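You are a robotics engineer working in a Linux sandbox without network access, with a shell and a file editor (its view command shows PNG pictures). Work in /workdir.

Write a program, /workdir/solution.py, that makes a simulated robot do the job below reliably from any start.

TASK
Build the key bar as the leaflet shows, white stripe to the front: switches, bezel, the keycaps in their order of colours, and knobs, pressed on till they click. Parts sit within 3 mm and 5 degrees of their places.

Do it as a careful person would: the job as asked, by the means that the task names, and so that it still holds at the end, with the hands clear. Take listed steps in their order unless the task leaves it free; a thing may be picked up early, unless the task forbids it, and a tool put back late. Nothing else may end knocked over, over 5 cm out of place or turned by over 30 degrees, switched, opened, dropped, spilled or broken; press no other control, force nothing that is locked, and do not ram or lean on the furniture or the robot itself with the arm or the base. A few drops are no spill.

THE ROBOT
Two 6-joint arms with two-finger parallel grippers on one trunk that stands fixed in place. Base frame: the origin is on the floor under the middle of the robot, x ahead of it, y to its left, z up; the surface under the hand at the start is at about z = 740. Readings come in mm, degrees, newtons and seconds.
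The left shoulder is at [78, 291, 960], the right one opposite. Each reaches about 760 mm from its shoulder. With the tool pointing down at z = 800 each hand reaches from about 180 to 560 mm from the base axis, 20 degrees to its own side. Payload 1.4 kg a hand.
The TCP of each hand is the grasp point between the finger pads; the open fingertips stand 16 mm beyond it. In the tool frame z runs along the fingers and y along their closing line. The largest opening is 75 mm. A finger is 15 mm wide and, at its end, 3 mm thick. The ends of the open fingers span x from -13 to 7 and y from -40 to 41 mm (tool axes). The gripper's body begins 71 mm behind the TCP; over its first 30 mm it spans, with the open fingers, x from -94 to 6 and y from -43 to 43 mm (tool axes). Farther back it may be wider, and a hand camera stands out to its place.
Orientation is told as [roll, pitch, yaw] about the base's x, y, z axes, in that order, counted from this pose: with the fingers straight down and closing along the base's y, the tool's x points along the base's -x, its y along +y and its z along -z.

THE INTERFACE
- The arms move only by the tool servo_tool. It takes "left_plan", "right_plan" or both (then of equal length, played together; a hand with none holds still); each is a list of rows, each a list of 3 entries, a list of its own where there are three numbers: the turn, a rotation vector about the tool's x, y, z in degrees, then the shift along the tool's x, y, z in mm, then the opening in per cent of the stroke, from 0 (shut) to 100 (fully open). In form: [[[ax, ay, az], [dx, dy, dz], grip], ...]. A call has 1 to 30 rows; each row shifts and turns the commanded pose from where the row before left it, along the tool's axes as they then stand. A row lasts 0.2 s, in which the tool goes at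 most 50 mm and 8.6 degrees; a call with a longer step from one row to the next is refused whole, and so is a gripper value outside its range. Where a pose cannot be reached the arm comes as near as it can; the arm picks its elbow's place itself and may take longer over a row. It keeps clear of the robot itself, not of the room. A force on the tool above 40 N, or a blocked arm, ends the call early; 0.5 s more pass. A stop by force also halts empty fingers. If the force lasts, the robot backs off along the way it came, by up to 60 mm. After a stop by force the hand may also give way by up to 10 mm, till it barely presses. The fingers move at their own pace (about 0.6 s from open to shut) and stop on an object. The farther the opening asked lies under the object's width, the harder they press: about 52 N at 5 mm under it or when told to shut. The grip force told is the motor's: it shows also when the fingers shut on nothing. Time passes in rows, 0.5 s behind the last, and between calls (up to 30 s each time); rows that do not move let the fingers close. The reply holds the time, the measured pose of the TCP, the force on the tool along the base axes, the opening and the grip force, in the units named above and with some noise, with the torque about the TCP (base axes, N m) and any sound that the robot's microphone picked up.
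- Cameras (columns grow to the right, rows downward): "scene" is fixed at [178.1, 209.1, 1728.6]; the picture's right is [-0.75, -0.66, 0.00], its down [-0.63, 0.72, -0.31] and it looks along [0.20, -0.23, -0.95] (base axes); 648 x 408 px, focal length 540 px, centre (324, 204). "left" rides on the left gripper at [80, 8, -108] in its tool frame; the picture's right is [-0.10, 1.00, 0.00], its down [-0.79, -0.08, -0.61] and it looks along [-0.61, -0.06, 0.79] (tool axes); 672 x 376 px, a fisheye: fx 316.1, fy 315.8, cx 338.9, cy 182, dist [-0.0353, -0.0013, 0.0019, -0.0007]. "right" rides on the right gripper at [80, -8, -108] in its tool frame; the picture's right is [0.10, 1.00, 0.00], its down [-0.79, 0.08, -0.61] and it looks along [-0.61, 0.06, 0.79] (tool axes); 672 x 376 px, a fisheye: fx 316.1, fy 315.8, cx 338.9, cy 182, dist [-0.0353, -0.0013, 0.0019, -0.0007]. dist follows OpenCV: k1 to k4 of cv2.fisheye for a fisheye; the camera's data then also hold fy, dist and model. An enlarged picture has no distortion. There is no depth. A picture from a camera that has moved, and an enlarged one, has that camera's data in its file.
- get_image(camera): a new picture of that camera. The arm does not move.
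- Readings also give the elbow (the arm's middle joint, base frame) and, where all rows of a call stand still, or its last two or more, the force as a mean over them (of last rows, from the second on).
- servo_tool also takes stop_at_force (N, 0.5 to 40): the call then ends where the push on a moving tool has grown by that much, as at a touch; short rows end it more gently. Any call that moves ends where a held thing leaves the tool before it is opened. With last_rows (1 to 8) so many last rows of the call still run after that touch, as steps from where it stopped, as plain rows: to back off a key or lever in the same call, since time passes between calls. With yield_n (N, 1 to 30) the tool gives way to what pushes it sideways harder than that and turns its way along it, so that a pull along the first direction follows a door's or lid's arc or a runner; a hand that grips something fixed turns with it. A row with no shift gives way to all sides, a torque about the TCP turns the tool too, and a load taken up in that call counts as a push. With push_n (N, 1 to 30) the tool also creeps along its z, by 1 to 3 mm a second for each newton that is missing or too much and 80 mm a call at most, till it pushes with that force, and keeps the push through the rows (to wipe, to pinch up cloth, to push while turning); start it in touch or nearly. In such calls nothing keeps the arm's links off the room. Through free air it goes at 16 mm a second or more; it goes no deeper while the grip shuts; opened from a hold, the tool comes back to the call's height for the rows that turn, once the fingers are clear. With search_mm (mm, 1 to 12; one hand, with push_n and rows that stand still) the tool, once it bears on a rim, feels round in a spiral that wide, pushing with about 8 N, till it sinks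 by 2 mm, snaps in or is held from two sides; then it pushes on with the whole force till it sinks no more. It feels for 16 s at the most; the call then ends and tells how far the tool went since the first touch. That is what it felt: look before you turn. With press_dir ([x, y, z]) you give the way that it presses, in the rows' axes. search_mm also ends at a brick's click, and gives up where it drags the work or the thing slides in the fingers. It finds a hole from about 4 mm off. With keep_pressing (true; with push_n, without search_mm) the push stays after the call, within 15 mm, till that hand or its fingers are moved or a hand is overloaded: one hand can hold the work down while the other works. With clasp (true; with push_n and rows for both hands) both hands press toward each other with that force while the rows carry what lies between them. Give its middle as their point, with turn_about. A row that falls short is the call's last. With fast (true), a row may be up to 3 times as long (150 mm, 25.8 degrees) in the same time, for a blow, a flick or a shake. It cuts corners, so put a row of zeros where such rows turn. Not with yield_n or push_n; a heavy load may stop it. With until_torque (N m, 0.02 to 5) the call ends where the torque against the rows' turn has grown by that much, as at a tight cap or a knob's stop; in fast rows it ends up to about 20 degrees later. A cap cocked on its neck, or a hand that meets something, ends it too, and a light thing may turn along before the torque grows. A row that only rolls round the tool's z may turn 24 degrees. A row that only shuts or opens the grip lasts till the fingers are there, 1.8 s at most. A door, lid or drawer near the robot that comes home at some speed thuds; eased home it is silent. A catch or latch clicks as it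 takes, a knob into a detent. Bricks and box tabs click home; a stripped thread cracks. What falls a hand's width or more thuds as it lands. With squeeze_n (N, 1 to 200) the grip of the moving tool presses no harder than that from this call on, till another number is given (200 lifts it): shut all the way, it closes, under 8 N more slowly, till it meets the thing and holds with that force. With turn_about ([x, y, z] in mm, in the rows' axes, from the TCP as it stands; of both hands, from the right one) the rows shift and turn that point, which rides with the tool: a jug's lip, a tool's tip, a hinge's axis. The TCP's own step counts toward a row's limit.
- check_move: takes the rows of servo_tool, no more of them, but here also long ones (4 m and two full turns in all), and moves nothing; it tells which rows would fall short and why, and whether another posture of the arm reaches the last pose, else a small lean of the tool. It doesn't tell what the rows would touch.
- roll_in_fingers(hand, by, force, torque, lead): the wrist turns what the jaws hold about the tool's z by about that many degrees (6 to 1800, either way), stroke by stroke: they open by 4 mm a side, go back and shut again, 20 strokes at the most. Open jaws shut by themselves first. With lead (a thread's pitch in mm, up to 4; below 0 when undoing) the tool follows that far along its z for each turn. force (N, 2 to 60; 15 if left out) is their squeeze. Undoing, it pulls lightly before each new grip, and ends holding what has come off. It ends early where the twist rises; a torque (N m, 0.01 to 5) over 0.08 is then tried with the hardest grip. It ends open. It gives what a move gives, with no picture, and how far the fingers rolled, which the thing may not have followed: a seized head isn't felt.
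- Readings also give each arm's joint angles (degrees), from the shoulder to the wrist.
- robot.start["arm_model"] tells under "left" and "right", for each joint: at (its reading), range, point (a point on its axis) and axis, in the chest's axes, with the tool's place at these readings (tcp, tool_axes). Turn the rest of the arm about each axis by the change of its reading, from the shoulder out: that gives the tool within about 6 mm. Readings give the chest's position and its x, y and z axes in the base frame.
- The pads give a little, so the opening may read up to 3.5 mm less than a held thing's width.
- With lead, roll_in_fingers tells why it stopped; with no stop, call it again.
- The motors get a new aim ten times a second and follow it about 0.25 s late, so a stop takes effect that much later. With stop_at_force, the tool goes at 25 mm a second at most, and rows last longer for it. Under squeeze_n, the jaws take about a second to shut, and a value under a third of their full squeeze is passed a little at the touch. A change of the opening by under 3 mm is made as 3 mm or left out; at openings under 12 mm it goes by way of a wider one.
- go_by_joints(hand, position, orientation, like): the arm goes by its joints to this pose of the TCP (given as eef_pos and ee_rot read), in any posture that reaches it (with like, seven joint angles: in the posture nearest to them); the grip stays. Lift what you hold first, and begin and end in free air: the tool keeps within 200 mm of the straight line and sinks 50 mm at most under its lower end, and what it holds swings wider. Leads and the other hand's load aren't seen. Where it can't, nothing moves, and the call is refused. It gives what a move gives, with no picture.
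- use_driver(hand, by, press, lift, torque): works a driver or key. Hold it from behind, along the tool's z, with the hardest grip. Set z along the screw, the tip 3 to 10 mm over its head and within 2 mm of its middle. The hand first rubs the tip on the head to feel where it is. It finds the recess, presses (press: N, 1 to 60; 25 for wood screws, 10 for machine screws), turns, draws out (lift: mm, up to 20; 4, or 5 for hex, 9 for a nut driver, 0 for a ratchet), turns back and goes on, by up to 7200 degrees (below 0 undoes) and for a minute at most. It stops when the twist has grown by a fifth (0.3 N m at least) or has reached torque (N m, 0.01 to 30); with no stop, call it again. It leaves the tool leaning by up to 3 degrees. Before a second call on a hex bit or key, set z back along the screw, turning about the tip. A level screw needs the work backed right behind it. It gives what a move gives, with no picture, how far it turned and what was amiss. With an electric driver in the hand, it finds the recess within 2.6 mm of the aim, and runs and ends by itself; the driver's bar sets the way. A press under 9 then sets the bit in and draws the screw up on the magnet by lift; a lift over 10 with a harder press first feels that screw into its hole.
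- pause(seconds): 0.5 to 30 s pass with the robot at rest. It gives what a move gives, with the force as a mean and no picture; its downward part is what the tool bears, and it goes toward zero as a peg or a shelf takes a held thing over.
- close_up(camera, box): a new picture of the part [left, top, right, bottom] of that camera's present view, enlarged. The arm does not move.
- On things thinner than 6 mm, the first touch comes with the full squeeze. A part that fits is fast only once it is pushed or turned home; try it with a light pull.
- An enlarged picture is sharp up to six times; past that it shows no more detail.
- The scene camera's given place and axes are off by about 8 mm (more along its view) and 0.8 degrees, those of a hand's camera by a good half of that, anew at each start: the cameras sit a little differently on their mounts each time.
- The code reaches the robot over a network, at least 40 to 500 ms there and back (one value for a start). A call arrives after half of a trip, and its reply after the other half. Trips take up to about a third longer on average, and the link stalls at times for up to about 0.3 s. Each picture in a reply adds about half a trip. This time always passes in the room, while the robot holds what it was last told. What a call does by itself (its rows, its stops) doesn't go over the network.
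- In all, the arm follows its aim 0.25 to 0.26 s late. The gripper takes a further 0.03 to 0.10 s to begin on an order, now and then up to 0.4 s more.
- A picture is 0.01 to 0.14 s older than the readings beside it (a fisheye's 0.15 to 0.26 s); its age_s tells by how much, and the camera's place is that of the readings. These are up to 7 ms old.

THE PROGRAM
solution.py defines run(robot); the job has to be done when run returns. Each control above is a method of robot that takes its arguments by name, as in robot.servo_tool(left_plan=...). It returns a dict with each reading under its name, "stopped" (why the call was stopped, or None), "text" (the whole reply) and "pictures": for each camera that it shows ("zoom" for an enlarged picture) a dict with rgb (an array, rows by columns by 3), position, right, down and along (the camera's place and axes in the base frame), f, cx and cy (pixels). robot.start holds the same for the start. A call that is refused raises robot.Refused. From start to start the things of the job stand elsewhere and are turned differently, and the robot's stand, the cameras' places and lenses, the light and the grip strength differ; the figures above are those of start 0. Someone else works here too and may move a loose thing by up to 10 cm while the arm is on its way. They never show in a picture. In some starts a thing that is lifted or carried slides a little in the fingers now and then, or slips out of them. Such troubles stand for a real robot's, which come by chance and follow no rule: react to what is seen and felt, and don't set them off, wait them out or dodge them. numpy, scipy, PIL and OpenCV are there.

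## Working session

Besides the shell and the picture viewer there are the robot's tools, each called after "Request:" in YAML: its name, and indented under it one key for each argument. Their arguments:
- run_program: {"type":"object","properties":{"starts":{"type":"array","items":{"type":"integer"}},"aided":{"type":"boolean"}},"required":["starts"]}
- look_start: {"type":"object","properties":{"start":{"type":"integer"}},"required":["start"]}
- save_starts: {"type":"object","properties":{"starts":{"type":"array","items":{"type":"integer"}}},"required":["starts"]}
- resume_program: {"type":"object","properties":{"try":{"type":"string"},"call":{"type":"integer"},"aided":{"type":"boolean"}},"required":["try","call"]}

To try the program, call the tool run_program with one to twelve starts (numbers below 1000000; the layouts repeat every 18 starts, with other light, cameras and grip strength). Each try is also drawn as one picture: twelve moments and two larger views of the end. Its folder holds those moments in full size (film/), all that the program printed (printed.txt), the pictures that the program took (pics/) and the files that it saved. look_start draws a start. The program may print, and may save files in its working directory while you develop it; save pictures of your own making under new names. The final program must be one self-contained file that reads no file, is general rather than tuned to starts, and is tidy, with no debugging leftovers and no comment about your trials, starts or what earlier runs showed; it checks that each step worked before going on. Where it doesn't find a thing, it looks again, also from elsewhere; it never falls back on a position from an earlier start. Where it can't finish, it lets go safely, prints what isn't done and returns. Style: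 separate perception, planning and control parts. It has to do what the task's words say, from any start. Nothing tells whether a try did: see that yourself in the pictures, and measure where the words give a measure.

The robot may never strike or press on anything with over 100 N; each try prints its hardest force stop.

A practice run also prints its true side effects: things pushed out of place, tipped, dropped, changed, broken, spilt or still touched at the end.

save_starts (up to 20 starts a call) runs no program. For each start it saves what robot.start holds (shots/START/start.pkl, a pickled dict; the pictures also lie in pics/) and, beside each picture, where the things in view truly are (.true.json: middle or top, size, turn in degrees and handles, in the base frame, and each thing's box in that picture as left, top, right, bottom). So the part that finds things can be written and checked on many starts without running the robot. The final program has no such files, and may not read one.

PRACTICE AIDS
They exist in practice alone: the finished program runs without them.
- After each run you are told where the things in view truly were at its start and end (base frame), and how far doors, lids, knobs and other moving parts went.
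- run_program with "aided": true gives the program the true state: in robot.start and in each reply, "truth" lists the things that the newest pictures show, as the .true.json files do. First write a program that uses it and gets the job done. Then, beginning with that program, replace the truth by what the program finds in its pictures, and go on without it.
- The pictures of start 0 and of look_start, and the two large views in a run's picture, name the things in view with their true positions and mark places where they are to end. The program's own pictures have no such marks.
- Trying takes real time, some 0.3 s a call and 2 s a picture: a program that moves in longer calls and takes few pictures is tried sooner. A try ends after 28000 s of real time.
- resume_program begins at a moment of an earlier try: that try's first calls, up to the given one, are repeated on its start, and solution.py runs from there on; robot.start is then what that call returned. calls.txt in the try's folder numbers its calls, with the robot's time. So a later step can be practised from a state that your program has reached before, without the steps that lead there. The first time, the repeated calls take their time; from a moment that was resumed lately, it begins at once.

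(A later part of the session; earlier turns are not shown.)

```bash
cd /workdir && cat src/g_planner.py src/h_hand.py
```

```text
# ======================================================================================
# Planning: where to work, and how to take each part there
# ======================================================================================

TILTS = (0, 10, 20, 30, 40, 48, 54, 57, 59, -10, -20, -30)
FINGER_PLAY = 13.0
PAD = np.array([point for point in lattice(np.arange(-30, 8), [0], np.arange(-10, 17))
                if point[0] >= -4 - (16 - point[2]) * 0.89])


def grip_pose(x, angle, tilt, heights):
    """The tool in a level frame: the fingertips end at the lower height, and what touches has its middle at x."""
    tilted = POINTING_DOWN @ turn(y=-tilt)
    pad = carry(tilted, PAD)
    rise = heights[0] - pad[:, 2].min()
    middle = pad[pad[:, 2] + rise < heights[1], 0].mean()
    return shift(x) @ turn(z=angle) @ shift(-middle, 0, rise) @ tilted


def level_poses(xs, ys, yaws):
    """Poses on the table for all these places and turns."""
    places = lattice(xs, ys, [TABLE])
    poses = np.tile([turn(z=yaw) for yaw in yaws], (len(places), 1, 1))
    poses[:, :3, 3] = np.repeat(places, len(yaws), 0)
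    return poses


def lying(shape, tip=(0, 0, 0)):
    """The shape tipped by that turn, with its middle over the origin and its lowest corner at the origin's height."""
    pose = turn(*tip) @ shift(*-shape.middle)
    return shift(z=-carry(pose, shape.corners)[:, 2].min()) @ pose


def spine_of(kind):
    """Points along the middle of a part, and how far it reaches from them."""
    return (lattice(np.linspace(-85, 85, 11), [0], [0]), 26.0) if kind.long else (np.zeros((1, 3)), 12.0)


@dataclass(eq=False)
class Grip:
    """One way to take a thing; `pose` is the tool's in the thing's level frame."""
    hand: object
    hold: Hold
    tilt: float
    pose: np.ndarray
    cost: float = 0.0

    @property
    def opening(self):
        return self.hold.width + FINGER_PLAY

    @property
    def final(self):
        return self.hold.final and abs(self.tilt) <= 20


@dataclass
class Move:
    """Take the thing with this grip and bring it to the goal; `last` tells whether that is its place."""
    cost: float
    grip: Grip
    goal: np.ndarray
    last: bool


class Planner:
    """Costs have no unit: setting a thing down to take it anew costs REGRIP, and what cannot be done is infinite."""

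    REGRIP, MOVE_CASE = 3.0, 8.0
    SPOTS = (np.arange(270, 640, 22), np.arange(-420, 440, 22))

    def __init__(self, hands, scene):
        self.hands, self.scene = hands, scene

    def obstacles(self, *without):
        """Two maps of heights: one that the gripper has to clear, and a roomier one that it should."""
        return [self.scene.heights(without, margin) for margin in (3, 8)]

    @staticmethod
    def reach_costs(hand, tools):
        room = hand.arm.room(tools)
        lifted = np.minimum(room, hand.arm.room(shift(z=30) @ tools))
        return np.where(room < 2, np.inf, 0.07 * np.maximum(25 - lifted, 0))

    def stance_costs(self, grip, tools, obstacles):
        costs = self.reach_costs(grip.hand, tools)
        able = np.isfinite(costs)
        points = carry_each(tools[able], gripper_points(grip.opening))
        cells = cells_of(points)
        for heights, price in zip(obstacles, (np.inf, 1.5)):
            costs[able] += np.where((points[..., 2] > heights[cells] + 0.3).all(1), 0, price)
        return costs

    def all_grips(self, holds, tilts):
        return [Grip(hand, hold, tilt, grip_pose(hold.x, angle, tilt, hold.heights), abs(tilt) / 25 + 0.5 * (hold.x != 0))
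                for hold in holds for angle in hold.turns for tilt in tilts for hand in self.hands]

    def grips_for(self, thing):
        """The ways in which the thing can be taken where it lies, the best first."""
        obstacles, frame = self.obstacles(thing), thing.frame
        grips = self.all_grips(thing.holds, TILTS)
        for grip in grips:
            grip.cost += self.stance_costs(grip, (frame @ grip.pose)[None], obstacles)[0]
        return sorted((grip for grip in grips if np.isfinite(grip.cost)), key=lambda grip: grip.cost)

    def allows(self, thing, grip):
        return np.isfinite(self.stance_costs(grip, (thing.frame @ grip.pose)[None], self.obstacles(thing))[0])

    def best_goal(self, kind, grip, place, obstacles):
        """The cost of the best way to hold a part in its place with the fingers across the bar, and its pose then."""
        turns = np.array([turn(z=angle) for angle in ([0] if kind is CASE else range(0, 360, kind.period))])
        askew = 1 - np.abs((turns @ grip.pose)[:, 1, 1])
        costs = self.stance_costs(grip, place @ turns @ grip.pose, obstacles) + np.where(askew < 0.2, 5 * askew, np.inf)
        return costs.min() + (grip.tilt / 11) ** 2, place @ turns[costs.argmin()]

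    def passable(self, thing, move):
        """Whether the arm can swing the thing to the goal within its joints' limits and past the leaflet."""
        arm, held = move.grip.hand.arm, inverse(thing.frame @ move.grip.pose) @ thing.pose
        cargo = carry(held, thing.shape.corners)
        tools = np.array(arm.route(thing.pose @ inverse(held), move.goal @ inverse(held), cargo))
        joints, points = arm.joints_for(tools), carry_each(tools, cargo)
        return (((joints > arm.limits[:, 0] - 2) & (joints < arm.limits[:, 1] + 2)).all()
                and (self.scene.fixtures[cells_of(points)] < np.maximum(points[..., 2] - 10, TRAVEL_HEIGHT - 20)).all())

    def direct_moves(self, thing, grips, place):
        obstacles, moves = self.obstacles(thing, self.scene.bar), []
        for grip in grips:
            if grip.final:
                cost, goal = self.best_goal(thing.kind, grip, place, obstacles)
                moves.append(Move(grip.cost + cost, grip, goal, True))
        return moves

    def free_spots(self, thing, place):
        """Level poses at which the thing has room on the mat, also with the case in the place it is to take."""
        spots = level_poses(*self.SPOTS, range(0, 360, 15))
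        spine, radius = spine_of(thing.kind)
        room = self.scene.room_on_mat([thing])
        if thing.kind is not CASE:
            room = np.minimum(room, distances_to(footprint(carry(place, CASE.shape.corners))) - 10)
        spare = room[cells_of(carry_each(spots, spine))].min(1) - radius
        return spots[spare > 14], 0.04 * np.maximum(36 - spare[spare > 14], 0)

    def onward_costs(self, thing, poses, place, obstacles):
        """What it would cost to take the thing upright from each pose to its place."""
        costs, at_place = np.full(len(poses), np.inf), self.obstacles(thing, self.scene.bar)
        holds = [Hold(hold.x, QUARTERS if len(hold.turns) > 4 else hold.turns, hold.width, hold.heights)
                 for hold in thing.kind.holds if hold.final]
        for grip in self.all_grips(holds, (0, 15)):
            placing = self.best_goal(thing.kind, grip, place, at_place)[0]
            if np.isfinite(placing):
                costs = np.minimum(costs, grip.cost + placing + self.stance_costs(grip, poses @ grip.pose, obstacles))
        return costs

    @staticmethod
    def tips_for(thing, grip):
        """How the thing may be tipped when it is let go: a little, or onto its side if it lies on its head."""
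        if thing.upright:
            return [grip.pose[:3, 1] * angle for angle in ((0, 15) if grip.tilt > 35 else (0,))]
        angles = (0, 12, 24) if tilt_of(thing.pose) < 120 else thing.kind.tipped[0] + np.array([0, 15])
        return [(0, angle, 0) for angle in angles]

    def staging_moves(self, thing, grips, place, case):
        """Moves that set the thing down where it is better to take."""
        shape = thing.shape if thing.kind is CASE else thing.kind.shape
        obstacles, (spots, onward) = self.obstacles(thing), self.free_spots(thing, case)
        onward += np.minimum(self.onward_costs(thing, spots @ lying(shape), place, obstacles), 8 * self.REGRIP)
        onward += self.REGRIP + np.linalg.norm(spots[:, :2, 3] - thing.middle[:2], axis=1) / 300
        moves = []
        for grip in grips[:12 if thing.upright else None]:
            tool = inverse(thing.pose) @ thing.frame @ grip.pose
            for tip in self.tips_for(thing, grip):
                goals = spots @ lying(shape, tip)
                costs = grip.cost + norm(tip) / 12 + onward + self.stance_costs(grip, goals @ tool, obstacles)
                moves += [Move(costs[index], grip, goals[index], False) for index in np.argsort(costs)[:8]]
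        return moves

    def cheapest(self, thing, moves):
        ranked = sorted((move for move in moves if np.isfinite(move.cost)), key=lambda move: move.cost)
        return next((move for move in ranked if self.passable(thing, move)), None)

    def move_for(self, thing, place, enough):
        """The next move that brings the thing to its place; a direct one is taken if it costs less than enough."""
        grips = self.grips_for(thing)
        moves = self.direct_moves(thing, grips, place)
        move = self.cheapest(thing, moves)
        if move is None or move.cost > enough:
            move = self.cheapest(thing, moves + self.staging_moves(thing, grips, place, self.scene.bar.pose))
        if move is None:
            raise Setback(f"no way was found to move the {thing.kind.name}")
        return move

    def move_aside(self, thing, case, grips=None):
        """A move that sets the thing down clear of that pose of the case."""
        seats = [seat.pose for seat in SEATS if seat.kind is thing.kind] or [shift()]
        move = self.cheapest(thing, self.staging_moves(thing, grips or self.grips_for(thing), case @ seats[0], case))
        if move is None:
            raise Setback(f"no place was found for the {thing.kind.name}")
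        return move

    def handiest(self, kind, place):
        """The loose thing of this kind that is easiest to bring to the place."""
        things = [thing for thing in self.scene.loose if thing.kind is kind]
        if not things:
            raise Setback(f"the next {kind.name} was not found")
        return min(things, key=lambda thing: min(
            (move.cost for move in self.direct_moves(thing, self.grips_for(thing), place)), default=np.inf))

    def stance_over(self, place, height):
        """A hand and its pose for the fingertips to stand that high over a place on the bar."""
        grips = self.all_grips([Hold(0, (0, 180), 0, (height, height + 1))], (0, 15))
        grip = min(grips, key=lambda grip: grip.cost + self.reach_costs(grip.hand, place @ grip.pose))
        return grip.hand, grip.pose

    def in_the_way(self, cases):
        """For each loose thing, which of these poses of the case it is in the way of."""
        spine, radius = spine_of(CASE)
        cells = cells_of(carry_each(cases, spine))
        return {thing: distances_to(footprint(thing.corners))[cells].min(1) < radius + 24 for thing in self.scene.loose}

    def fitting_costs(self, cases, seat):
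        """What it would cost to fit the seat's part with the case in each of these poses."""
        takes = [grip for thing in self.scene.loose if thing.kind is seat.kind
                 for grip in self.grips_for(thing) if grip.final and grip.tilt == 0]
        hold = seat.kind.holds[0]
        costs = [self.reach_costs(grip.hand, cases @ seat.pose @ grip.pose)
                 + min([take.cost for take in takes if take.hand is grip.hand] + [self.REGRIP])
                 for grip in self.all_grips([Hold(0, (0, 180), hold.width, hold.heights)], [0])]
        return np.min(costs, 0)

    def work_spot(self, seats):
        """Where the case should lie for these seats to be filled; None if it is best left where it is."""
        bar = self.scene.bar
        cases = level_poses(*(np.arange(line[0], line[-1], 10) for line in self.SPOTS), [STRIPE_TO_FRONT]) @ shift(z=CASE_HEIGHT)
        spine, radius = spine_of(CASE)
        spare = self.scene.room_on_mat(self.scene.things)[cells_of(carry_each(cases, spine))].min(1) - radius
        costs = self.MOVE_CASE + np.where(spare < 16, np.inf, 0.1 * np.maximum(36 - spare, 0))
        for thing, blocked in self.in_the_way(cases).items():
            costs += np.where(blocked, self.REGRIP if thing.support == TABLE and not thing.kind.long else np.inf, 0)
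        grips = self.all_grips(CASE.holds[:1], [0])
        costs += np.min([self.reach_costs(grip.hand, cases @ grip.pose) for grip in grips], 0)
        cases = np.concatenate([cases, bar.pose[None]])
        costs = np.r_[costs, 0 if faces_front(bar.pose) else np.inf] + sum(self.fitting_costs(cases, seat) for seat in seats)
        log("work spot", P(cases[costs.argmin()]), costs.min().round(1), "stay", costs[-1].round(1))  #DEV
        if not np.isfinite(costs.min()):
            raise Setback("no place was found to work at")
        return cases[costs.argmin()] if costs.min() < costs[-1] else None


def faces_front(case):
    return abs(wrapped(heading(case) - STRIPE_TO_FRONT)) < 4
# ======================================================================================
# Control: one hand with its camera
# ======================================================================================

class Link:
    """The robot, its latest readings, and how often something was heard to snap home."""

    def __init__(self, robot):
        self.robot, self.readings, self.snaps = robot, robot.start, 0

    def call(self, name, **arguments):
        try:
            reply = getattr(self.robot, name)(**arguments)
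        except self.robot.Refused as refusal:
            raise Setback(f"{name} was refused: {refusal}") from refusal
        self.readings = {**self.readings, **reply}
        sounds = " ".join(line for line in reply["text"].splitlines() if line.startswith("heard"))
        self.snaps += "snap" in sounds or "click" in sounds
        log_call(name, arguments, reply)  #DEV
        return reply


class Hand:
    """Poses and joint angles are the true ones as far as known: the readings plus the calibrated offsets."""

    STROKE = 75.0
    DRAG = np.array([0.28, 0.7, 0.55, 0.5, 0.4, 0.5])
    SIDEWAYS = np.array([True, False, False, False, True, True])
    LOOSE = np.array([0, 0, 0, 0, 0.9, 0.7])
    RUN_UP = 24.0

    def __init__(self, link, side):
        start = link.robot.start
        self.link, self.side = link, side
        self.model, self.arm = Kinematics(start, side), Kinematics(start, side)
        self.offsets = np.zeros(6)
        self.command, self.opening, self.load = self.read_pose, self.STROKE, 0.0
        self.fisheye = Picture(start["pictures"][side])
        self.mount = inverse(self.read_pose) @ self.fisheye.pose
        self.trims = {True: np.zeros(3), False: np.zeros(3)}
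        self.cargo = np.zeros((0, 3))

    def reading(self, name):
        return self.link.readings[f"{self.side}_{name}"]

    @property
    def read_pose(self):
        turned = Rotation.from_euler("xyz", self.reading("ee_rot"), degrees=True).as_matrix()
        return make_pose(self.reading("eef_pos"), turned) @ POINTING_DOWN

    @property
    def read_joints(self):
        return self.model.joints_for(self.read_pose)

    @property
    def joints(self):
        return self.read_joints + self.offsets

    @property
    def pose(self):
        return self.arm.forward(self.joints)

    @property
    def width(self):
        return self.reading("gripper_width")

    @property
    def push(self):
        """How hard the tool bears down."""
        return self.reading("force")[2]

    @property
    def blockers(self):
        return [(gripper_shape(self.width), self.pose)]

    def look(self, point=None, size=None):
        """The camera's whole view, or an enlarged one of that size (mm) round the point."""
        self.fisheye.pose = self.pose @ self.mount
        if point is None:
            data = self.link.call("get_image", camera=self.side)["pictures"][self.side]
        else:
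            half = np.clip(size * self.fisheye.scale_at(point) / 2, 30, 186)
            centre = np.clip(self.fisheye.project(point), half, self.fisheye.size - half)
            box = np.r_[centre - half, centre + half].round().astype(int).tolist()
            data = self.link.call("close_up", camera=self.side, box=box)["pictures"]["zoom"]
        return Picture(data, self.fisheye.pose)

    def align_camera(self):
        """Finds how the camera sits on the hand from its view of the open fingers; tells whether that worked."""
        tool = self.pose
        fit = search_shape(self.look(tool[:3, 3], 125), gripper_shape(self.width), [tool],
                           prior_of((8, 8, 8), (0.5, 0.5, 0.5)), radius=10)
        log("camera", self.side, own_step(tool, fit.pose), round(fit.support, 2))  #DEV
        if fit.support > 0.6:
            self.mount = inverse(fit.pose) @ tool @ self.mount
        return fit.support > 0.6

    def rows_for(self, aims):
        """Rows that send the joints through these aims, one each unless the step is too long for that."""
        rows, command = [], self.command
        for aim in aims:
            leading = aim - self.offsets + self.arm.yielding(aim, self.load * UP)
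            goal = self.model.forward(np.clip(leading, *(self.model.limits + (0.3, -0.3)).T))
            step = own_step(command, goal)
            for remaining in range(int(max(norm(step[:3]) / 45, norm(step[3:]) / 8)) + 1, 0, -1):
                step = own_step(command, goal) / remaining
                rows.append([step[3:].tolist(), step[:3].tolist(), 100 * self.opening / self.STROKE])
                command = command @ make_pose(step[:3], step[3:])
        return rows

    def send(self, rows, **options):
        for first in range(0, len(rows), 30):
            plan = rows[first:first + 30]
            reply = self.link.call("servo_tool", **{f"{self.side}_plan": plan}, **options)
            if reply["stopped"] or "now the measured" in reply["text"]:
                self.command = self.read_pose
                lost = "left the tool" in reply["text"]
                raise (Setback if lost else Bump)(f"the {self.side} arm {reply['stopped']}")
            for turned, shifted, _ in plan:
                self.command = self.command @ make_pose(shifted, turned)

    def play(self, aims, **options):
        self.send(self.rows_for(aims), **options)

    def follow(self, poses, **options):
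        """Goes through these poses, each joint leading by as much as its friction holds it back."""
        behind, lead, aims = self.joints, np.zeros(6), []
        for joints in self.arm.joints_for(poses):
            lead = np.clip(lead + joints - behind, -self.DRAG, self.DRAG)
            aims.append(joints + lead)
            behind = joints
        self.play(aims + aims[-1:], **options)

    def set_opening(self, opening, **options):
        """Moves the fingers alone; the joints' aims are first set where the joints stand, so that they stay."""
        rows = self.rows_for([self.joints])
        self.opening = min(opening, self.STROKE)
        self.send(rows + [[[0, 0, 0], [0, 0, 0], 100 * self.opening / self.STROKE]], **options)

    def rise(self, height, pace=20.0, **options):
        """Straight up by that much, or as far as the arm reaches."""
        self.follow(self.arm.vertical(self.pose, height, pace), **options)

    def travel(self, target):
        """Goes to the target: up till the hand and its cargo clear all parts, across, and down."""
        self.follow(self.arm.route(self.pose, target, np.vstack([gripper_points(self.width), self.cargo])))

    def lower(self, target, to_touch, point=(0, 0, 16)):
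        """Comes straight down on the target, and learns from how far that point of the tool misses.

        The way down is brisk, since slow joints stick and jump. The joints that act sideways are set
        before it, the wrist's only if they are well off; the base makes up for their rest.
        """
        now, spot, trim = self.joints, carry(target, point), self.trims[to_touch]
        outward = unit((spot - self.arm.base) * (1, 1, 0))
        axes = np.array([outward, np.cross(UP, outward), UP])
        aim = shift(*(trim @ axes)) @ target
        goal = self.arm.joints_for(aim)
        kept = np.where(np.abs(now - goal) < self.LOOSE, now - goal, 0)
        aside = (carry(self.arm.forward(goal + kept), point) - carry(aim, point)) @ axes[1]
        kept[0] = -self.arm.signs[0] * np.degrees(aside / ((spot - self.arm.base) @ outward))
        wanted = goal + kept - now
        kick = self.SIDEWAYS * self.DRAG * np.sign(wanted) * (np.abs(wanted) > 0.04)
        way = [self.arm.joints_for(shift(z=height) @ aim) + kept for height in (self.RUN_UP, 16, 9, 4, 0)]
        lead = ~self.SIDEWAYS * self.DRAG * 0.7 * np.sign(way[-1] - way[0])
        ending = [self.arm.joints_for(shift(z=-4) @ aim) + kept + lead] if to_touch else [way[-1] + lead, way[-1]]
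        self.play([now + way[0] - way[1] - lead, way[0] - lead + kick, way[0] - lead + kick]
                  + [joints + lead for joints in way] + ending)
        miss = axes @ (carry(self.pose, point) - spot)
        if to_touch:
            miss[2] = max(miss[2], 0) if self.push < 2.5 else -1.0 * (self.push > 9)
        trim[:] = np.clip(trim - 0.65 * np.clip(miss, -5, 5), -9, 9)

    def press(self, forces, point=(0, 0, 16), depth=0.0):
        """Sinks by the depth and pushes straight down, ever harder; tells whether something snapped home."""
        snaps, force = self.link.snaps, 0.0
        if depth > 1:
            self.rise(-depth - 0.1, 4)
        joints = self.joints
        per_newton = self.arm.yielding(joints, -UP, point)
        for goal in forces:
            if self.link.snaps == snaps:
                self.play([joints + per_newton * push for push in (force / 2 + goal / 2, goal, goal)])
                force = goal
        self.play([joints + per_newton * push for push in (force / 2, 1.0)])
        return self.link.snaps > snaps
```

```bash
cd /workdir && cat src/i_job.py
```

```text
# ======================================================================================
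# Control: looking over the table
# ======================================================================================

class Crew:
    """Both hands; one works while the other keeps out of the way."""

    # Stations: distance from the arm's base, swing inward, height, tilt outward, roll.
    PARK = (240, -15, 960, 0, 0)
    ROUNDS = ([(260, 15, 1000, 0, 0), (300, 38, 1000, 0, 30), (400, 32, 920, 10, -30),
               (380, 26, 1000, 10, 0), (460, 14, 1000, 20, 0), (300, 2, 1000, 0, 30)],
              [(380, 50, 1000, 10, 30), (460, 22, 1000, 20, 30), (520, 2, 930, 28, 0),
               (380, -4, 1000, 10, 30), (220, -10, 1000, 0, 30)])

    def __init__(self, link):
        self.hands = [Hand(link, side) for side in ("left", "right")]
        self.afield, self.aligned, self.calibrated = set(self.hands), set(), False
        self.random = np.random.default_rng(0)

    def park(self, but=None):
        for hand in self.hands:
            if hand in self.afield and hand is not but:
                hand.travel(hand.arm.station(*self.PARK))
                self.afield.remove(hand)

    def take(self, hand):
        self.park(but=hand)
        self.afield.add(hand)
        return hand

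    def align_cameras(self):
        for hand in self.hands:
            for station in [None] + self.ROUNDS[0]:
                if station and hand not in self.aligned:
                    self.take(hand).opening = hand.STROKE
                    hand.travel(hand.arm.station(*station))
                if hand not in self.aligned and hand.align_camera():
                    self.aligned.add(hand)

    def worth_a_look(self, hand, patch, wanted, views):
        """Whether the patch could be a wanted thing that has not been sighted often enough."""
        kind = patch.kinds[0]
        sighted = [sighting for view in views if view.hand is hand or self.calibrated for sighting in view.sightings
                   if sighting.thing.kind in patch.kinds and sighting.fit.support > 0.7
                   and norm(sighting.thing.middle[:2] - patch.pose[:2, 3]) < 20]
        enough = 5 if kind is CASE else 2 if self.calibrated or kind is SWITCH else 3
        return len(sighted) < enough and any(kind in wanted for kind in patch.kinds)

    def observe(self, hand, fitted, views, thorough):
        """Takes a whole view, and recognises its patches in enlarged ones."""
        view = View(hand, hand.read_joints, hand.look(), gripper_shape(hand.width))
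        shot("view", view.picture, (), (), True, tool=hand.pose, width=hand.width)  #DEV
        wanted, zooms = [CASE] + [seat.kind for seat in SEATS if seat not in fitted], []
        for patch in TopView(view.picture, hand.blockers).candidates(BEZEL not in wanted, thorough):
            if not self.worth_a_look(hand, patch, wanted, views):
                continue
            outline, long = carry(patch.pose, rectangle(*patch.size + 20, 0)), patch.kinds[0].long
            zoom = next((zoom for zoom in zooms if zoom.contains(zoom.project(outline)).all()), None)
            if zoom is None:
                zoom = hand.look(patch.pose[:3, 3], patch.size[0] + 60 if long else 130)
                zooms += [] if long else [zoom]
            found = recognise(zoom, patch, bar_shape(fitted), hand.blockers)
            if found:
                thing, fit = found
                stripe = stripe_evidence(zoom, fit.pose, hand.blockers) if thing.kind is CASE else 0.0
                view.sightings.append(Sighting(thing, fit, inverse(hand.pose) @ fit.pose, stripe))
        return view

    def survey(self, fitted):
        """Looks from station after station till the case and all loose parts are found."""
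        self.align_cameras()
        views = []
        for stations in self.ROUNDS:
            for hand in sorted(self.hands, key=lambda hand: hand not in self.afield):
                self.take(hand).opening = 0
                for station in stations:
                    elsewhere = self.random.uniform(-1, 0.5, 5) * (30, 8, 20, 0, 15) * self.calibrated
                    hand.travel(hand.arm.station(*station + elsewhere))
                    views.append(self.observe(hand, fitted, views, stations is self.ROUNDS[-1]))
            if not self.calibrated:
                Calibration(self.hands, views).apply()
                self.calibrated = True
            scene = Scene(views)
            log_scene(scene); save_scene(scene, self.hands)  #DEV
            wanted = [seat.kind for seat in SEATS if seat not in fitted]
            if scene.bar and all([thing.kind for thing in scene.loose].count(kind) >= wanted.count(kind) for kind in wanted):
                break
        if scene.bar is None:
            raise Setback("the case and its stripe were not found")
        return scene


# ======================================================================================
# Control: handling one thing
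# ======================================================================================

def locate(hand, scene, thing, point, radius, others=()):
    """Measures a thing that should lie within that radius of where it was last seen."""
    picture = hand.look(point, 230 if thing.kind.long else 56 + 2 * radius)
    near = [other for other in scene.things if other is not thing and norm(other.middle - point) < 160]
    blockers = hand.blockers + list(others) + [(other.shape, other.pose) for other in near]
    fit = find_again(picture, thing, blockers, radius)
    log("   located", thing.kind.name, outer_step(thing.pose, fit.pose), round(fit.support, 2), round(fit.length))  #DEV
    shot("locate", picture, [(thing.shape, fit.pose)], blockers, fit.support < 0.7, guess=thing.pose, kind=thing.kind.name)  #DEV
    if not convincing(fit, thing.kind):
        raise Setback(f"the {thing.kind.name} is not where it was")
    thing.pose = fit.pose
    return picture


class Handling:
    """One thing in one hand, from taking it to letting it go; `held` is its pose in the tool's frame."""

    PUSHES = (8, 14, 20, 26, 31)
    DITHER = [(0, 0)] * 4 + [(0.7, 0), (-0.7, 0), (0, 0.7), (0, -0.7)] * 2

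    def __init__(self, scene, thing, grip):
        self.scene, self.thing, self.grip = scene, thing, grip
        self.hand, self.kind = grip.hand, thing.kind
        self.held = self.expected = None
        self.farther = 0.0

    @property
    def pose(self):
        return self.hand.pose @ self.held

    @property
    def ray(self):
        """The line of sight to the held thing, in the tool's frame."""
        return unit(self.held[:3, 3] - self.hand.mount[:3, 3])

    def reach(self, planner):
        """Brings the open fingers round the thing, guided by sight."""
        hand, thing, grip = self.hand, self.thing, self.grip
        hand.opening = grip.opening
        hand.travel(shift(z=32) @ thing.frame @ grip.pose)
        locate(hand, self.scene, thing, thing.middle + thing.frame[:3, 0] * grip.hold.x, 14)
        if not planner.allows(thing, grip):
            raise Setback(f"the {self.kind.name} cannot be taken as planned")
        for _ in range(7):
            hand.lower(thing.frame @ grip.pose, False)
            locate(hand, self.scene, thing, thing.middle + thing.frame[:3, 0] * grip.hold.x, 3)
            miss = outer_step(thing.frame @ grip.pose, hand.pose)
            log("   pick miss", miss, hand.trims[False])  #DEV
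            if norm(miss[:2]) < 2.3 and abs(miss[2]) < 1.4:
                return
        raise Setback(f"the fingers did not come round the {self.kind.name}")

    def lift(self):
        """Shuts the fingers, which squares the thing up between them, and lifts it."""
        hand, thing = self.hand, self.thing
        hand.set_opening(0, squeeze_n=45 if self.kind.long else 30)
        if abs(hand.width + 0.8 - self.grip.hold.width) > 2.3:
            raise Setback(f"the fingers shut at {hand.width:.1f} mm, not on the {self.kind.name}")
        x, _, z, _, lean, _ = own_step(hand.pose, thing.frame @ self.grip.pose)
        thing.shape = thing.shape if self.kind is CASE else self.kind.shape
        self.expected = make_pose((x, 0, z), (0, lean, 0)) @ inverse(thing.frame @ self.grip.pose) @ thing.pose
        self.held, hand.cargo = self.expected, carry(self.expected, thing.shape.corners)
        hand.load = 3.0 if self.kind is CASE else 0.0
        hand.rise(32)
        self.check_hold()

    def check_hold(self, others=()):
        """Measures how the thing sits in the fingers, and gives the picture."""
        hand = self.hand
        if hand.width < self.grip.hold.width - 4:
            raise Setback(f"the {self.kind.name} has slipped from the fingers")
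        picture = hand.look(carry(hand.pose, (0, 0, 16)), 240 if self.kind.long else 70)
        fit, slid = find_in_hand(picture, self.thing.shape, hand.pose, self.expected, hand.blockers + list(others))
        log("   held", own_step(self.expected, inverse(hand.pose) @ fit.pose), round(fit.support, 2), round(fit.length), "SLID" * slid)  #DEV
        shot("held", picture, [(self.thing.shape, fit.pose)], hand.blockers, fit.support < 0.6 or slid, tool=hand.pose, held=self.expected, kind=self.kind.name)  #DEV
        if fit.support < 0.3:
            raise Setback(f"the {self.kind.name} does not sit in the fingers as it should")
        self.held = inverse(hand.pose) @ fit.pose
        if slid:
            self.expected, self.farther = self.held, 0.0
        self.held = shift(*self.ray * self.farther) @ self.held
        return picture

    def let_go(self):
        hand = self.hand
        self.held, hand.cargo, hand.load = None, hand.cargo[:0], 0.0
        hand.set_opening(max(hand.width + 10, hand.opening))
        hand.rise(36)

    def land(self, goal):
        try:
            self.hand.lower(goal @ inverse(self.held), True, self.held[:3, 3])
        except Bump:
            self.hand.play([self.hand.joints])

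    def set_down(self, goal):
        """Sets the thing down on the table and checks that it lies there."""
        hand, thing = self.hand, self.thing
        hand.travel(shift(z=30) @ goal @ inverse(self.held))
        self.check_hold()
        for _ in range(4):
            self.land(goal)
            log("   set down", outer_step(goal, self.pose), hand.push)  #DEV
            if self.pose[2, 3] - goal[2, 3] < (4 if hand.push > 4 else 1.5):
                break
        else:
            raise Setback(f"the {self.kind.name} did not come down on the table")
        thing.pose, thing.support = self.pose, TABLE
        if tilt_of(goal) < 30:
            thing.pose = shift(*thing.middle[:2], TABLE) @ turn(z=heading(thing.frame)) @ lying(thing.shape)
        self.let_go()
        locate(hand, self.scene, thing, thing.middle + thing.frame[:3, 0] * self.grip.hold.x, 9)

    def sight(self, place):
        """How far the held part is beside and above its place on the bar."""
        bar = self.scene.bar
        picture = self.check_hold([(bar.shape, bar.pose)])
        blockers = self.hand.blockers + [(self.thing.shape, self.pose)]
        fit = fit_shape(picture, bar.shape, bar.pose, prior_of((2, 2, 1), (0.7, 0.7, 1)), blockers, 2.5)
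        if fit.support > 0.5:
            bar.pose = fit.pose
        log("   bar", round(fit.support, 2), round(fit.length), "SIGHT", outer_step(place, inverse(bar.pose) @ self.pose), self.hand.trims[True])  #DEV
        shot("sight", picture, [(self.thing.shape, self.pose), (bar.shape, fit.pose)], self.hand.blockers)  #DEV
        return miss_of(self.kind, place, inverse(bar.pose) @ self.pose)

    def feel_distance(self, place, height):
        """A picture hardly tells how far away a small part is; a part that rests at its perch does."""
        gap = height - self.kind.perch
        if not self.kind.long and -1 < gap < 2.5:
            step = np.clip(self.farther - 0.7 * gap / (self.hand.pose[:3, :3] @ self.ray)[2], -3, 4) - self.farther
            self.held, self.farther = shift(*self.ray * step) @ self.held, self.farther + step
            log("   farther", round(self.farther, 2))  #DEV
        return miss_of(self.kind, place, inverse(self.scene.bar.pose) @ self.pose)

    def fit_on(self, place):
        """Lands the part on its place in the bar's frame till it is in, and presses it; tells whether it snapped."""
        hand, kind, bar = self.hand, self.kind, self.scene.bar
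        hand.travel(bar.pose @ shift(0, -58 * kind.long, 42) @ place @ inverse(self.held))
        locate(hand, self.scene, bar, carry(bar.pose, place[:3, 3]), 22, [(self.thing.shape, self.pose)])
        self.sight(place)
        snaps = hand.link.snaps
        for dither in self.DITHER:
            self.land(bar.pose @ shift(*dither, kind.entry) @ place)
            aside, height = self.feel_distance(place, self.sight(place)[1])
            entered = aside < 2 and height < kind.perch - 1.8
            if hand.link.snaps == snaps and (entered or aside < 0.7 and height < kind.perch + 3):
                hand.press(self.PUSHES[:1] if kind is BEZEL else self.PUSHES, self.held[:3, 3],
                           height - kind.proud if kind.entry > kind.proud else 0)
                aside, height = self.sight(place)
            if hand.link.snaps > snaps or aside < 1.5 and height < kind.proud + 1.2:
                self.let_go()
                return hand.link.snaps > snaps
        raise Setback(f"the {kind.name} did not go on")


def miss_of(kind, place, pose):
    """How far a part at this pose is beside and above its place, at the worst."""
    points = lattice(SHAFTS if kind.long else [0], [0], [0])
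    misses = carry(pose, points) - carry(place, points)
    return np.linalg.norm(misses[:, :2], axis=1).max(), misses[:, 2].max()


# ======================================================================================
# Control: the job
# ======================================================================================

class Job:
    """Fills the seats in the leaflet's order; after a setback it looks over the table again."""

    SETBACKS_PER_STEP = 7

    def __init__(self, robot):
        self.crew = Crew(Link(robot))
        self.scene = self.planner = self.handling = None
        self.fitted, self.tried = [], set()

    @property
    def remaining(self):
        return [seat for seat in SEATS if seat not in self.fitted]

    def take(self, thing, grip):
        self.crew.take(grip.hand)
        log("TAKE", thing.kind.name, P(thing.pose), grip.hand.side, "x", grip.hold.x, "tilt", grip.tilt, "joints", grip.hand.arm.joints_for(thing.frame @ grip.pose))  #DEV
        self.handling = Handling(self.scene, thing, grip)
        self.handling.reach(self.planner)
        self.handling.lift()
        return self.handling

    def fetch(self, thing, place):
        """Takes the thing in a grip that can put it in the place, if need be after setting it down elsewhere."""
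        for enough in (Planner.REGRIP, 20, 20, np.inf):
            move = self.planner.move_for(thing, place, enough)
            log("PLAN", round(move.cost, 1), "last" if move.last else "stage", P(move.goal))  #DEV
            handling = self.take(thing, move.grip)
            if move.last:
                return handling, move.goal
            handling.set_down(move.goal)
        raise Setback(f"the {thing.kind.name} could not be taken in the right way")

    def arrange_case(self):
        """Lays the case with its stripe to the front where the hands can work on it."""
        bar, spot = self.scene.bar, self.planner.work_spot(self.remaining)
        if spot is None:
            return
        for thing, blocked in self.planner.in_the_way(spot[None]).items():
            if blocked[0]:
                move = self.planner.move_aside(thing, spot)
                self.take(thing, move.grip).set_down(move.goal)
        handling, goal = self.fetch(bar, spot)
        handling.set_down(goal)
        if not faces_front(bar.pose) or norm(bar.pose[:2, 3] - spot[:2, 3]) > 12:
            raise Setback("the case does not lie as it should")

    def inspect(self, hand, seat):
        """How high over the seat its part lies; None if it is not there."""
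        bar = self.scene.bar
        place = bar.pose @ seat.pose
        part = Thing(seat.kind, seat.kind.sunk or seat.kind.shape, place, bar.pose[2, 3])
        picture = hand.look(part.middle, 240 if seat.kind.long else 80)
        rest = bar_shape([other for other in self.fitted if other is not seat])
        base = fit_shape(picture, rest, bar.pose, prior_of((2, 2, 1), (0.7, 0.7, 1)), hand.blockers + [(part.shape, place)], 2.5)
        case = base.pose if base.support > 0.5 else bar.pose
        fit = fit_shape(picture, part.shape, case @ seat.pose, prior_of((0.5, 0.5, 2), (1, 1, 2)), hand.blockers + [(rest, case)])
        aside, height = miss_of(seat.kind, seat.pose, inverse(case) @ fit.pose)
        log("   inspect", seat.kind.name, outer_step(seat.pose, inverse(case) @ fit.pose), round(fit.support, 2), round(fit.length), "bar", round(base.support, 2))  #DEV
        shot("inspect", picture, [(part.shape, fit.pose), (rest, base.pose)], hand.blockers)  #DEV
        return height if fit.support > 0.5 and aside < 2 else None

    def hover_over(self, seat):
        """Brings a hand with shut fingers over the seat; gives it, and its pose on top of the part."""
        bar = self.scene.bar
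        place = seat.pose @ shift(68 * (seat.kind is BEZEL))
        hand, stance = self.planner.stance_over(bar.pose @ place, seat.kind.shape.corners[:, 2].max())
        self.crew.take(hand).opening = 0
        hand.travel(shift(z=36) @ bar.pose @ place @ stance)
        locate(hand, self.scene, bar, carry(bar.pose, place[:3, 3]), 22)
        return hand, bar.pose @ place @ stance

    def push_home(self, seat):
        """Presses on the seat's part, if it is there, with shut fingers; tells whether it is home."""
        hand, tool = self.hover_over(seat)
        height = self.inspect(hand, seat)
        if height is None:
            return False
        snaps = hand.link.snaps
        hand.lower(shift(z=height) @ tool, True)
        if hand.link.snaps == snaps:
            hand.press(Handling.PUSHES)
        hand.rise(36)
        height = self.inspect(hand, seat)
        return height is not None and (hand.link.snaps > snaps or height < 0.9)

    def install(self, seat):
        """Puts a part on the seat; tells whether it is home."""
        bar = self.scene.bar
        thing = self.planner.handiest(seat.kind, bar.pose @ seat.pose)
        handling, goal = self.fetch(thing, bar.pose @ seat.pose)
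        self.tried.add(seat)
        snapped = handling.fit_on(inverse(bar.pose) @ goal)
        self.scene.loose.remove(thing)
        height = self.inspect(handling.hand, seat)
        return height is not None and (snapped or seat.kind is BEZEL and height < 3.5)

    def fill(self, seat):
        log("SEAT", SEATS.index(seat), seat.kind.name, self.crew.hands[0].link.readings["time_s"])  #DEV
        if not (seat in self.tried and self.push_home(seat) or self.install(seat) or self.push_home(seat)):
            raise Setback(f"the {seat.kind.name} is not on its seat")
        self.fitted.append(seat)
        self.scene.bar.shape = bar_shape(self.fitted)

    def check_bar(self):
        """Looks at the finished bar once more; a part that is not on its seat is to be fitted again."""
        for seat in SEATS[len(SOCKETS) + 1:]:
            if self.inspect(self.hover_over(seat)[0], seat) is None:
                self.fitted.remove(seat)
                raise Setback(f"the {seat.kind.name} is not on its seat")
        if abs(wrapped(heading(self.scene.bar.pose) - STRIPE_TO_FRONT)) > 8:
            raise Setback("the bar has turned")

    def free_hands(self):
        """Sets down what is held, on a free spot or else right below, and lifts the hands clear."""
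        handling, self.handling = self.handling, None
        if handling is None:
            return
        hand, thing = handling.hand, handling.thing
        if handling.held is not None and hand.width > 1.5:
            try:
                hand.rise(30)
                thing.pose = handling.pose
                grip = Grip(hand, handling.grip.hold, handling.grip.tilt, inverse(thing.frame) @ hand.pose)
                handling.set_down(self.planner.move_aside(thing, self.scene.bar.pose, [grip]).goal)
            except Setback:
                if handling.held is not None:
                    with suppress(Bump):
                        hand.rise(TABLE - 3 - carry(hand.pose, hand.cargo)[:, 2].min(), 5, stop_at_force=8)
        handling.let_go()

    def look_over_table(self):
        """If the case is not found as it was last known, the part last tried may be on it after all."""
        try:
            return self.crew.survey(self.fitted)
        except Setback:
            if not self.tried - set(self.fitted):
                raise
            return self.crew.survey(list(self.tried))

    def work(self):
        self.scene = self.look_over_table()
        self.planner = Planner(self.crew.hands, self.scene)
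        self.arrange_case()
        for seat in self.remaining:
            self.fill(seat)
        self.check_bar()

    def carry_out(self):
        """Works till the bar is built or one step has failed too often; tells whether it is built."""
        setbacks = [0] * (len(SEATS) + 1)
        while max(setbacks) < self.SETBACKS_PER_STEP:
            try:
                self.work()
                return True
            except Setback as setback:
                print(f"Setback: {setback}.")
                log("SETBACK", setback)  #DEV
                setbacks[len(self.fitted)] += 1
            with suppress(Setback):
                self.free_hands()
        return False


def run(robot):
    job = Job(robot)
    built = job.carry_out()
    with suppress(Setback):
        job.crew.park()
    if built:
        print("The key bar is built.")
    else:
        print("Not done:", ", ".join(seat.kind.name for seat in job.remaining) or "the last check of the bar")
```

```bash
cd /workdir && cat devhooks.py build.py lg.sh plan_test.py ed.py mont.py
```

```text
import pickle as _pickle, time as _time
import numpy as np, cv2
np.set_printoptions(precision=2,suppress=True,linewidth=250)
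_log=None; _N=[0]; LOG_TO_STDOUT=False; SHOTS=True
def log(*a):
    global _log
    if LOG_TO_STDOUT: return print(*a)
    if _log is None: _log=open('log.txt','a')
    print(*a,file=_log,flush=True)
def draw(pic,items,bl=()):
    im=pic.rgb[...,::-1].copy()
    for shape,pose in items:
        e=visible_edges(pic,shape,pose,bl,most=250)
        if not len(e): continue
        for p in e.in_picture(pic,pose)[0]: cv2.circle(im,(int(p[0]*16-8),int(p[1]*16-8)),14,(255,0,255),-1,cv2.LINE_AA,4)
    return im
def keep(name,p,**k): _pickle.dump(dict(rgb=p.rgb,f=p.focal,c=p.centre,dist=p.distortion,pose=p.pose,**k),open(name+'.pkl','wb'))
def shot(tag,p,items=(),bl=(),full=False,**k):
    if not SHOTS: return
    _N[0]+=1; name=f'{_N[0]:03d}_{tag}'; log('   >',name)
    cv2.imwrite(name+'.jpg',draw(p,items,bl),[1,85])
    if full:
        if 'patch' in k: q=k['patch']; k['patch']=(q.pose,q.size,q.support,[c.name for c in q.kinds])
        keep(name,p,blockers=[(s.solids,T) for s,T in bl],poses=[T for _,T in items],**k)
def P(T): return f'{T[:3,3]} yaw {heading(T):.1f} tilt {tilt_of(T):.1f}'
def log_call(name,a,r):
    if name!='servo_tool': return
    side='left' if 'left_plan' in a else 'right'
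    extra=[l for l in r['text'].split('\n') if l and not l.startswith(('left_','right_','chest','time_s','left joints allow','right joints allow','stops so far'))]
    log(f"      {r['time_s']:.1f} {side[0]} n{len(a[side+'_plan'])}",np.array(r[side+'_eef_pos']),'F',np.array(r.get(side+'_mean force',r[side+'_force'])).round(0),'w',r[side+'_gripper_width'],extra or '')
def draw_scene(scene):
    h=scene.heights(); im=cv2.applyColorMap(np.clip((h-740)*5,0,255).astype(np.uint8),cv2.COLORMAP_JET); im[(h<741)&scene.ground]=230; im[(h<741)&~scene.ground]=120
    return im[::-1,::-1].copy()
def log_scene(scene):
    for t in scene.things: log('THING',t.kind.name,P(t.pose),t.support)
    if SHOTS:
        _N[0]+=1; cv2.imwrite(f'{_N[0]:03d}_scene.png',draw_scene(scene))
def save_scene(scene,hands):
    _N[0]+=1
    _pickle.dump(dict(things=[(t.kind.name,t.pose,t.support) for t in scene.things],fixtures=scene.fixtures.astype(np.float16),ground=scene.ground,cal=[(h.offsets,h.arm.footing) for h in hands]),open(f'{_N[0]:03d}_scene.pkl','wb'))
try: Job.SETBACKS_PER_STEP=3
except NameError: pass
import sys,glob
text='\n\n'.join(open(f).read().strip('\n')+'\n' for f in sorted(glob.glob('/workdir/src/*.py')))
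if 'final' in sys.argv: text=''.join(l for l in text.splitlines(True) if not l.rstrip().endswith('#DEV'))
else:
    text+='\n\n'+open('/workdir/devhooks.py').read()
    for a in sys.argv[1:]: text+='\n'+open(a).read()
open('/workdir/solution.py','w').write(text); compile(text,'solution.py','exec'); print(len(text.splitlines()),'lines')
#!/bin/bash
# lg.sh dir [from-pattern] : compact log
f=$1/log.txt
grep -v '^      \|   >\|   seen\|stripe \|^THING\|edge \|^camera\|^calib' $f | sed 's/  */ /g; s/\[ /[/g; s/ tilt 0.0//' | cut -c1-150
exec(open('/workdir/lib.py').read())
LOG_TO_STDOUT=True; SHOTS=False
KINDS={k.name:k for k in [CASE,BEZEL,SWITCH,KNOB,*CAPS.values()]}
class FakeRobot: pass
def load_scene(path):
    d=pickle.load(open(path,'rb')); n=int(path.split('start')[1].split('/')[0])%18
    r=FakeRobot(); r.start=pickle.load(open(f'/workdir/shots/{n}/start.pkl','rb'))
    hands=[Hand(Link(r),s) for s in ('left','right')]
    for h,(o,f) in zip(hands,d['cal']): h.offsets,h.arm.footing=o,f
    sc=Scene.__new__(Scene); sc.fixtures=d['fixtures'].astype(np.float32); sc.ground=d['ground']; sc.loose=[]
    for name,T,sup in d['things']:
        k=KINDS[name]
        if k is SWITCH and tilt_of(T)<20 and sup==740: sup=HOLDER; T=T.copy(); T[2,3]=HOLDER-0.3; T[:2,3]-=(8,0)
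        t=Thing(k,k.shape_on(sup) if tilt_of(T)<25 else k.shape,T,sup)
        if k is CASE: sc.bar=t
        else: sc.loose.append(t)
    return hands,sc
def say(thing,m):
    g=m.grip
    print(f'  {thing.kind.name:14s}',P(thing.pose),g.hand.side,'x',g.hold.x,'tilt',g.tilt,'roll',g.hand.arm.joints_for(thing.frame@g.pose)[5].round(),'cost',round(m.cost,1),'LAST' if m.last else 'stage',P(m.goal))
def put(thing,goal):
    thing.shape=thing.shape if thing.kind is CASE else thing.kind.shape
    thing.pose,thing.support=goal,TABLE
    if tilt_of(goal)<30: thing.pose=shift(*thing.middle[:2],TABLE)@turn(z=heading(thing.frame))@lying(thing.shape)
def fetch(pl,thing,place):
    for enough in (Planner.REGRIP,20,20,np.inf):
        m=pl.move_for(thing,place,enough); say(thing,m)
        if m.last: return m
        put(thing,m.goal)
    raise Setback('never')
def dry(path):
    hands,sc=load_scene(path); pl=Planner(hands,sc); t0=time.time()
    spot=pl.work_spot(SEATS); print(' t',round(time.time()-t0,1))
    if spot is not None:
        for thing,b in pl.in_the_way(spot[None]).items():
            if b[0]: m=pl.move_aside(thing,spot); say(thing,m); put(thing,m.goal)
        put(sc.bar,fetch(pl,sc.bar,spot).goal)
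    for i,seat in enumerate(SEATS):
        place=sc.bar.pose@seat.pose
        thing=pl.handiest(seat.kind,place); fetch(pl,thing,place); sc.loose.remove(thing); sc.bar.shape=bar_shape(SEATS[:i+1])
    print(' t',round(time.time()-t0,1))
if __name__=='__main__':
    for p in sys.argv[1:]:
        print(p)
        try: dry(p)
        except Setback as e: print('SETBACK',e)
def sub(path, old, new):
    path='/workdir/src/'+path; s=open(path).read()
    assert s.count(old)==1, (s.count(old), old[:80])
    open(path,'w').write(s.replace(old,new))
import sys, cv2, numpy as np
def mont(files, cols, out, scale=1.0, labels=None):
    ims=[cv2.imread(f) if isinstance(f,str) else f for f in files]
    h=max(i.shape[0] for i in ims); w=max(i.shape[1] for i in ims)
    rows=(len(ims)+cols-1)//cols
    M=np.zeros((rows*h,cols*w,3),np.uint8)
    for k,i in enumerate(ims):
        r,c=divmod(k,cols); M[r*h:r*h+i.shape[0],c*w:c*w+i.shape[1]]=i
        if labels: cv2.putText(M,str(labels[k]),(c*w+5,r*h+20),cv2.FONT_HERSHEY_SIMPLEX,0.6,(0,255,255),2)
    if scale!=1: M=cv2.resize(M,None,fx=scale,fy=scale,interpolation=cv2.INTER_AREA if scale<1 else cv2.INTER_CUBIC)
    cv2.imwrite(out,M)
if __name__=='__main__':
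    import os
    mont(sys.argv[4:],int(sys.argv[2]),sys.argv[1],float(sys.argv[3]),labels=[os.path.basename(f)[:-4] for f in sys.argv[4:]])
```

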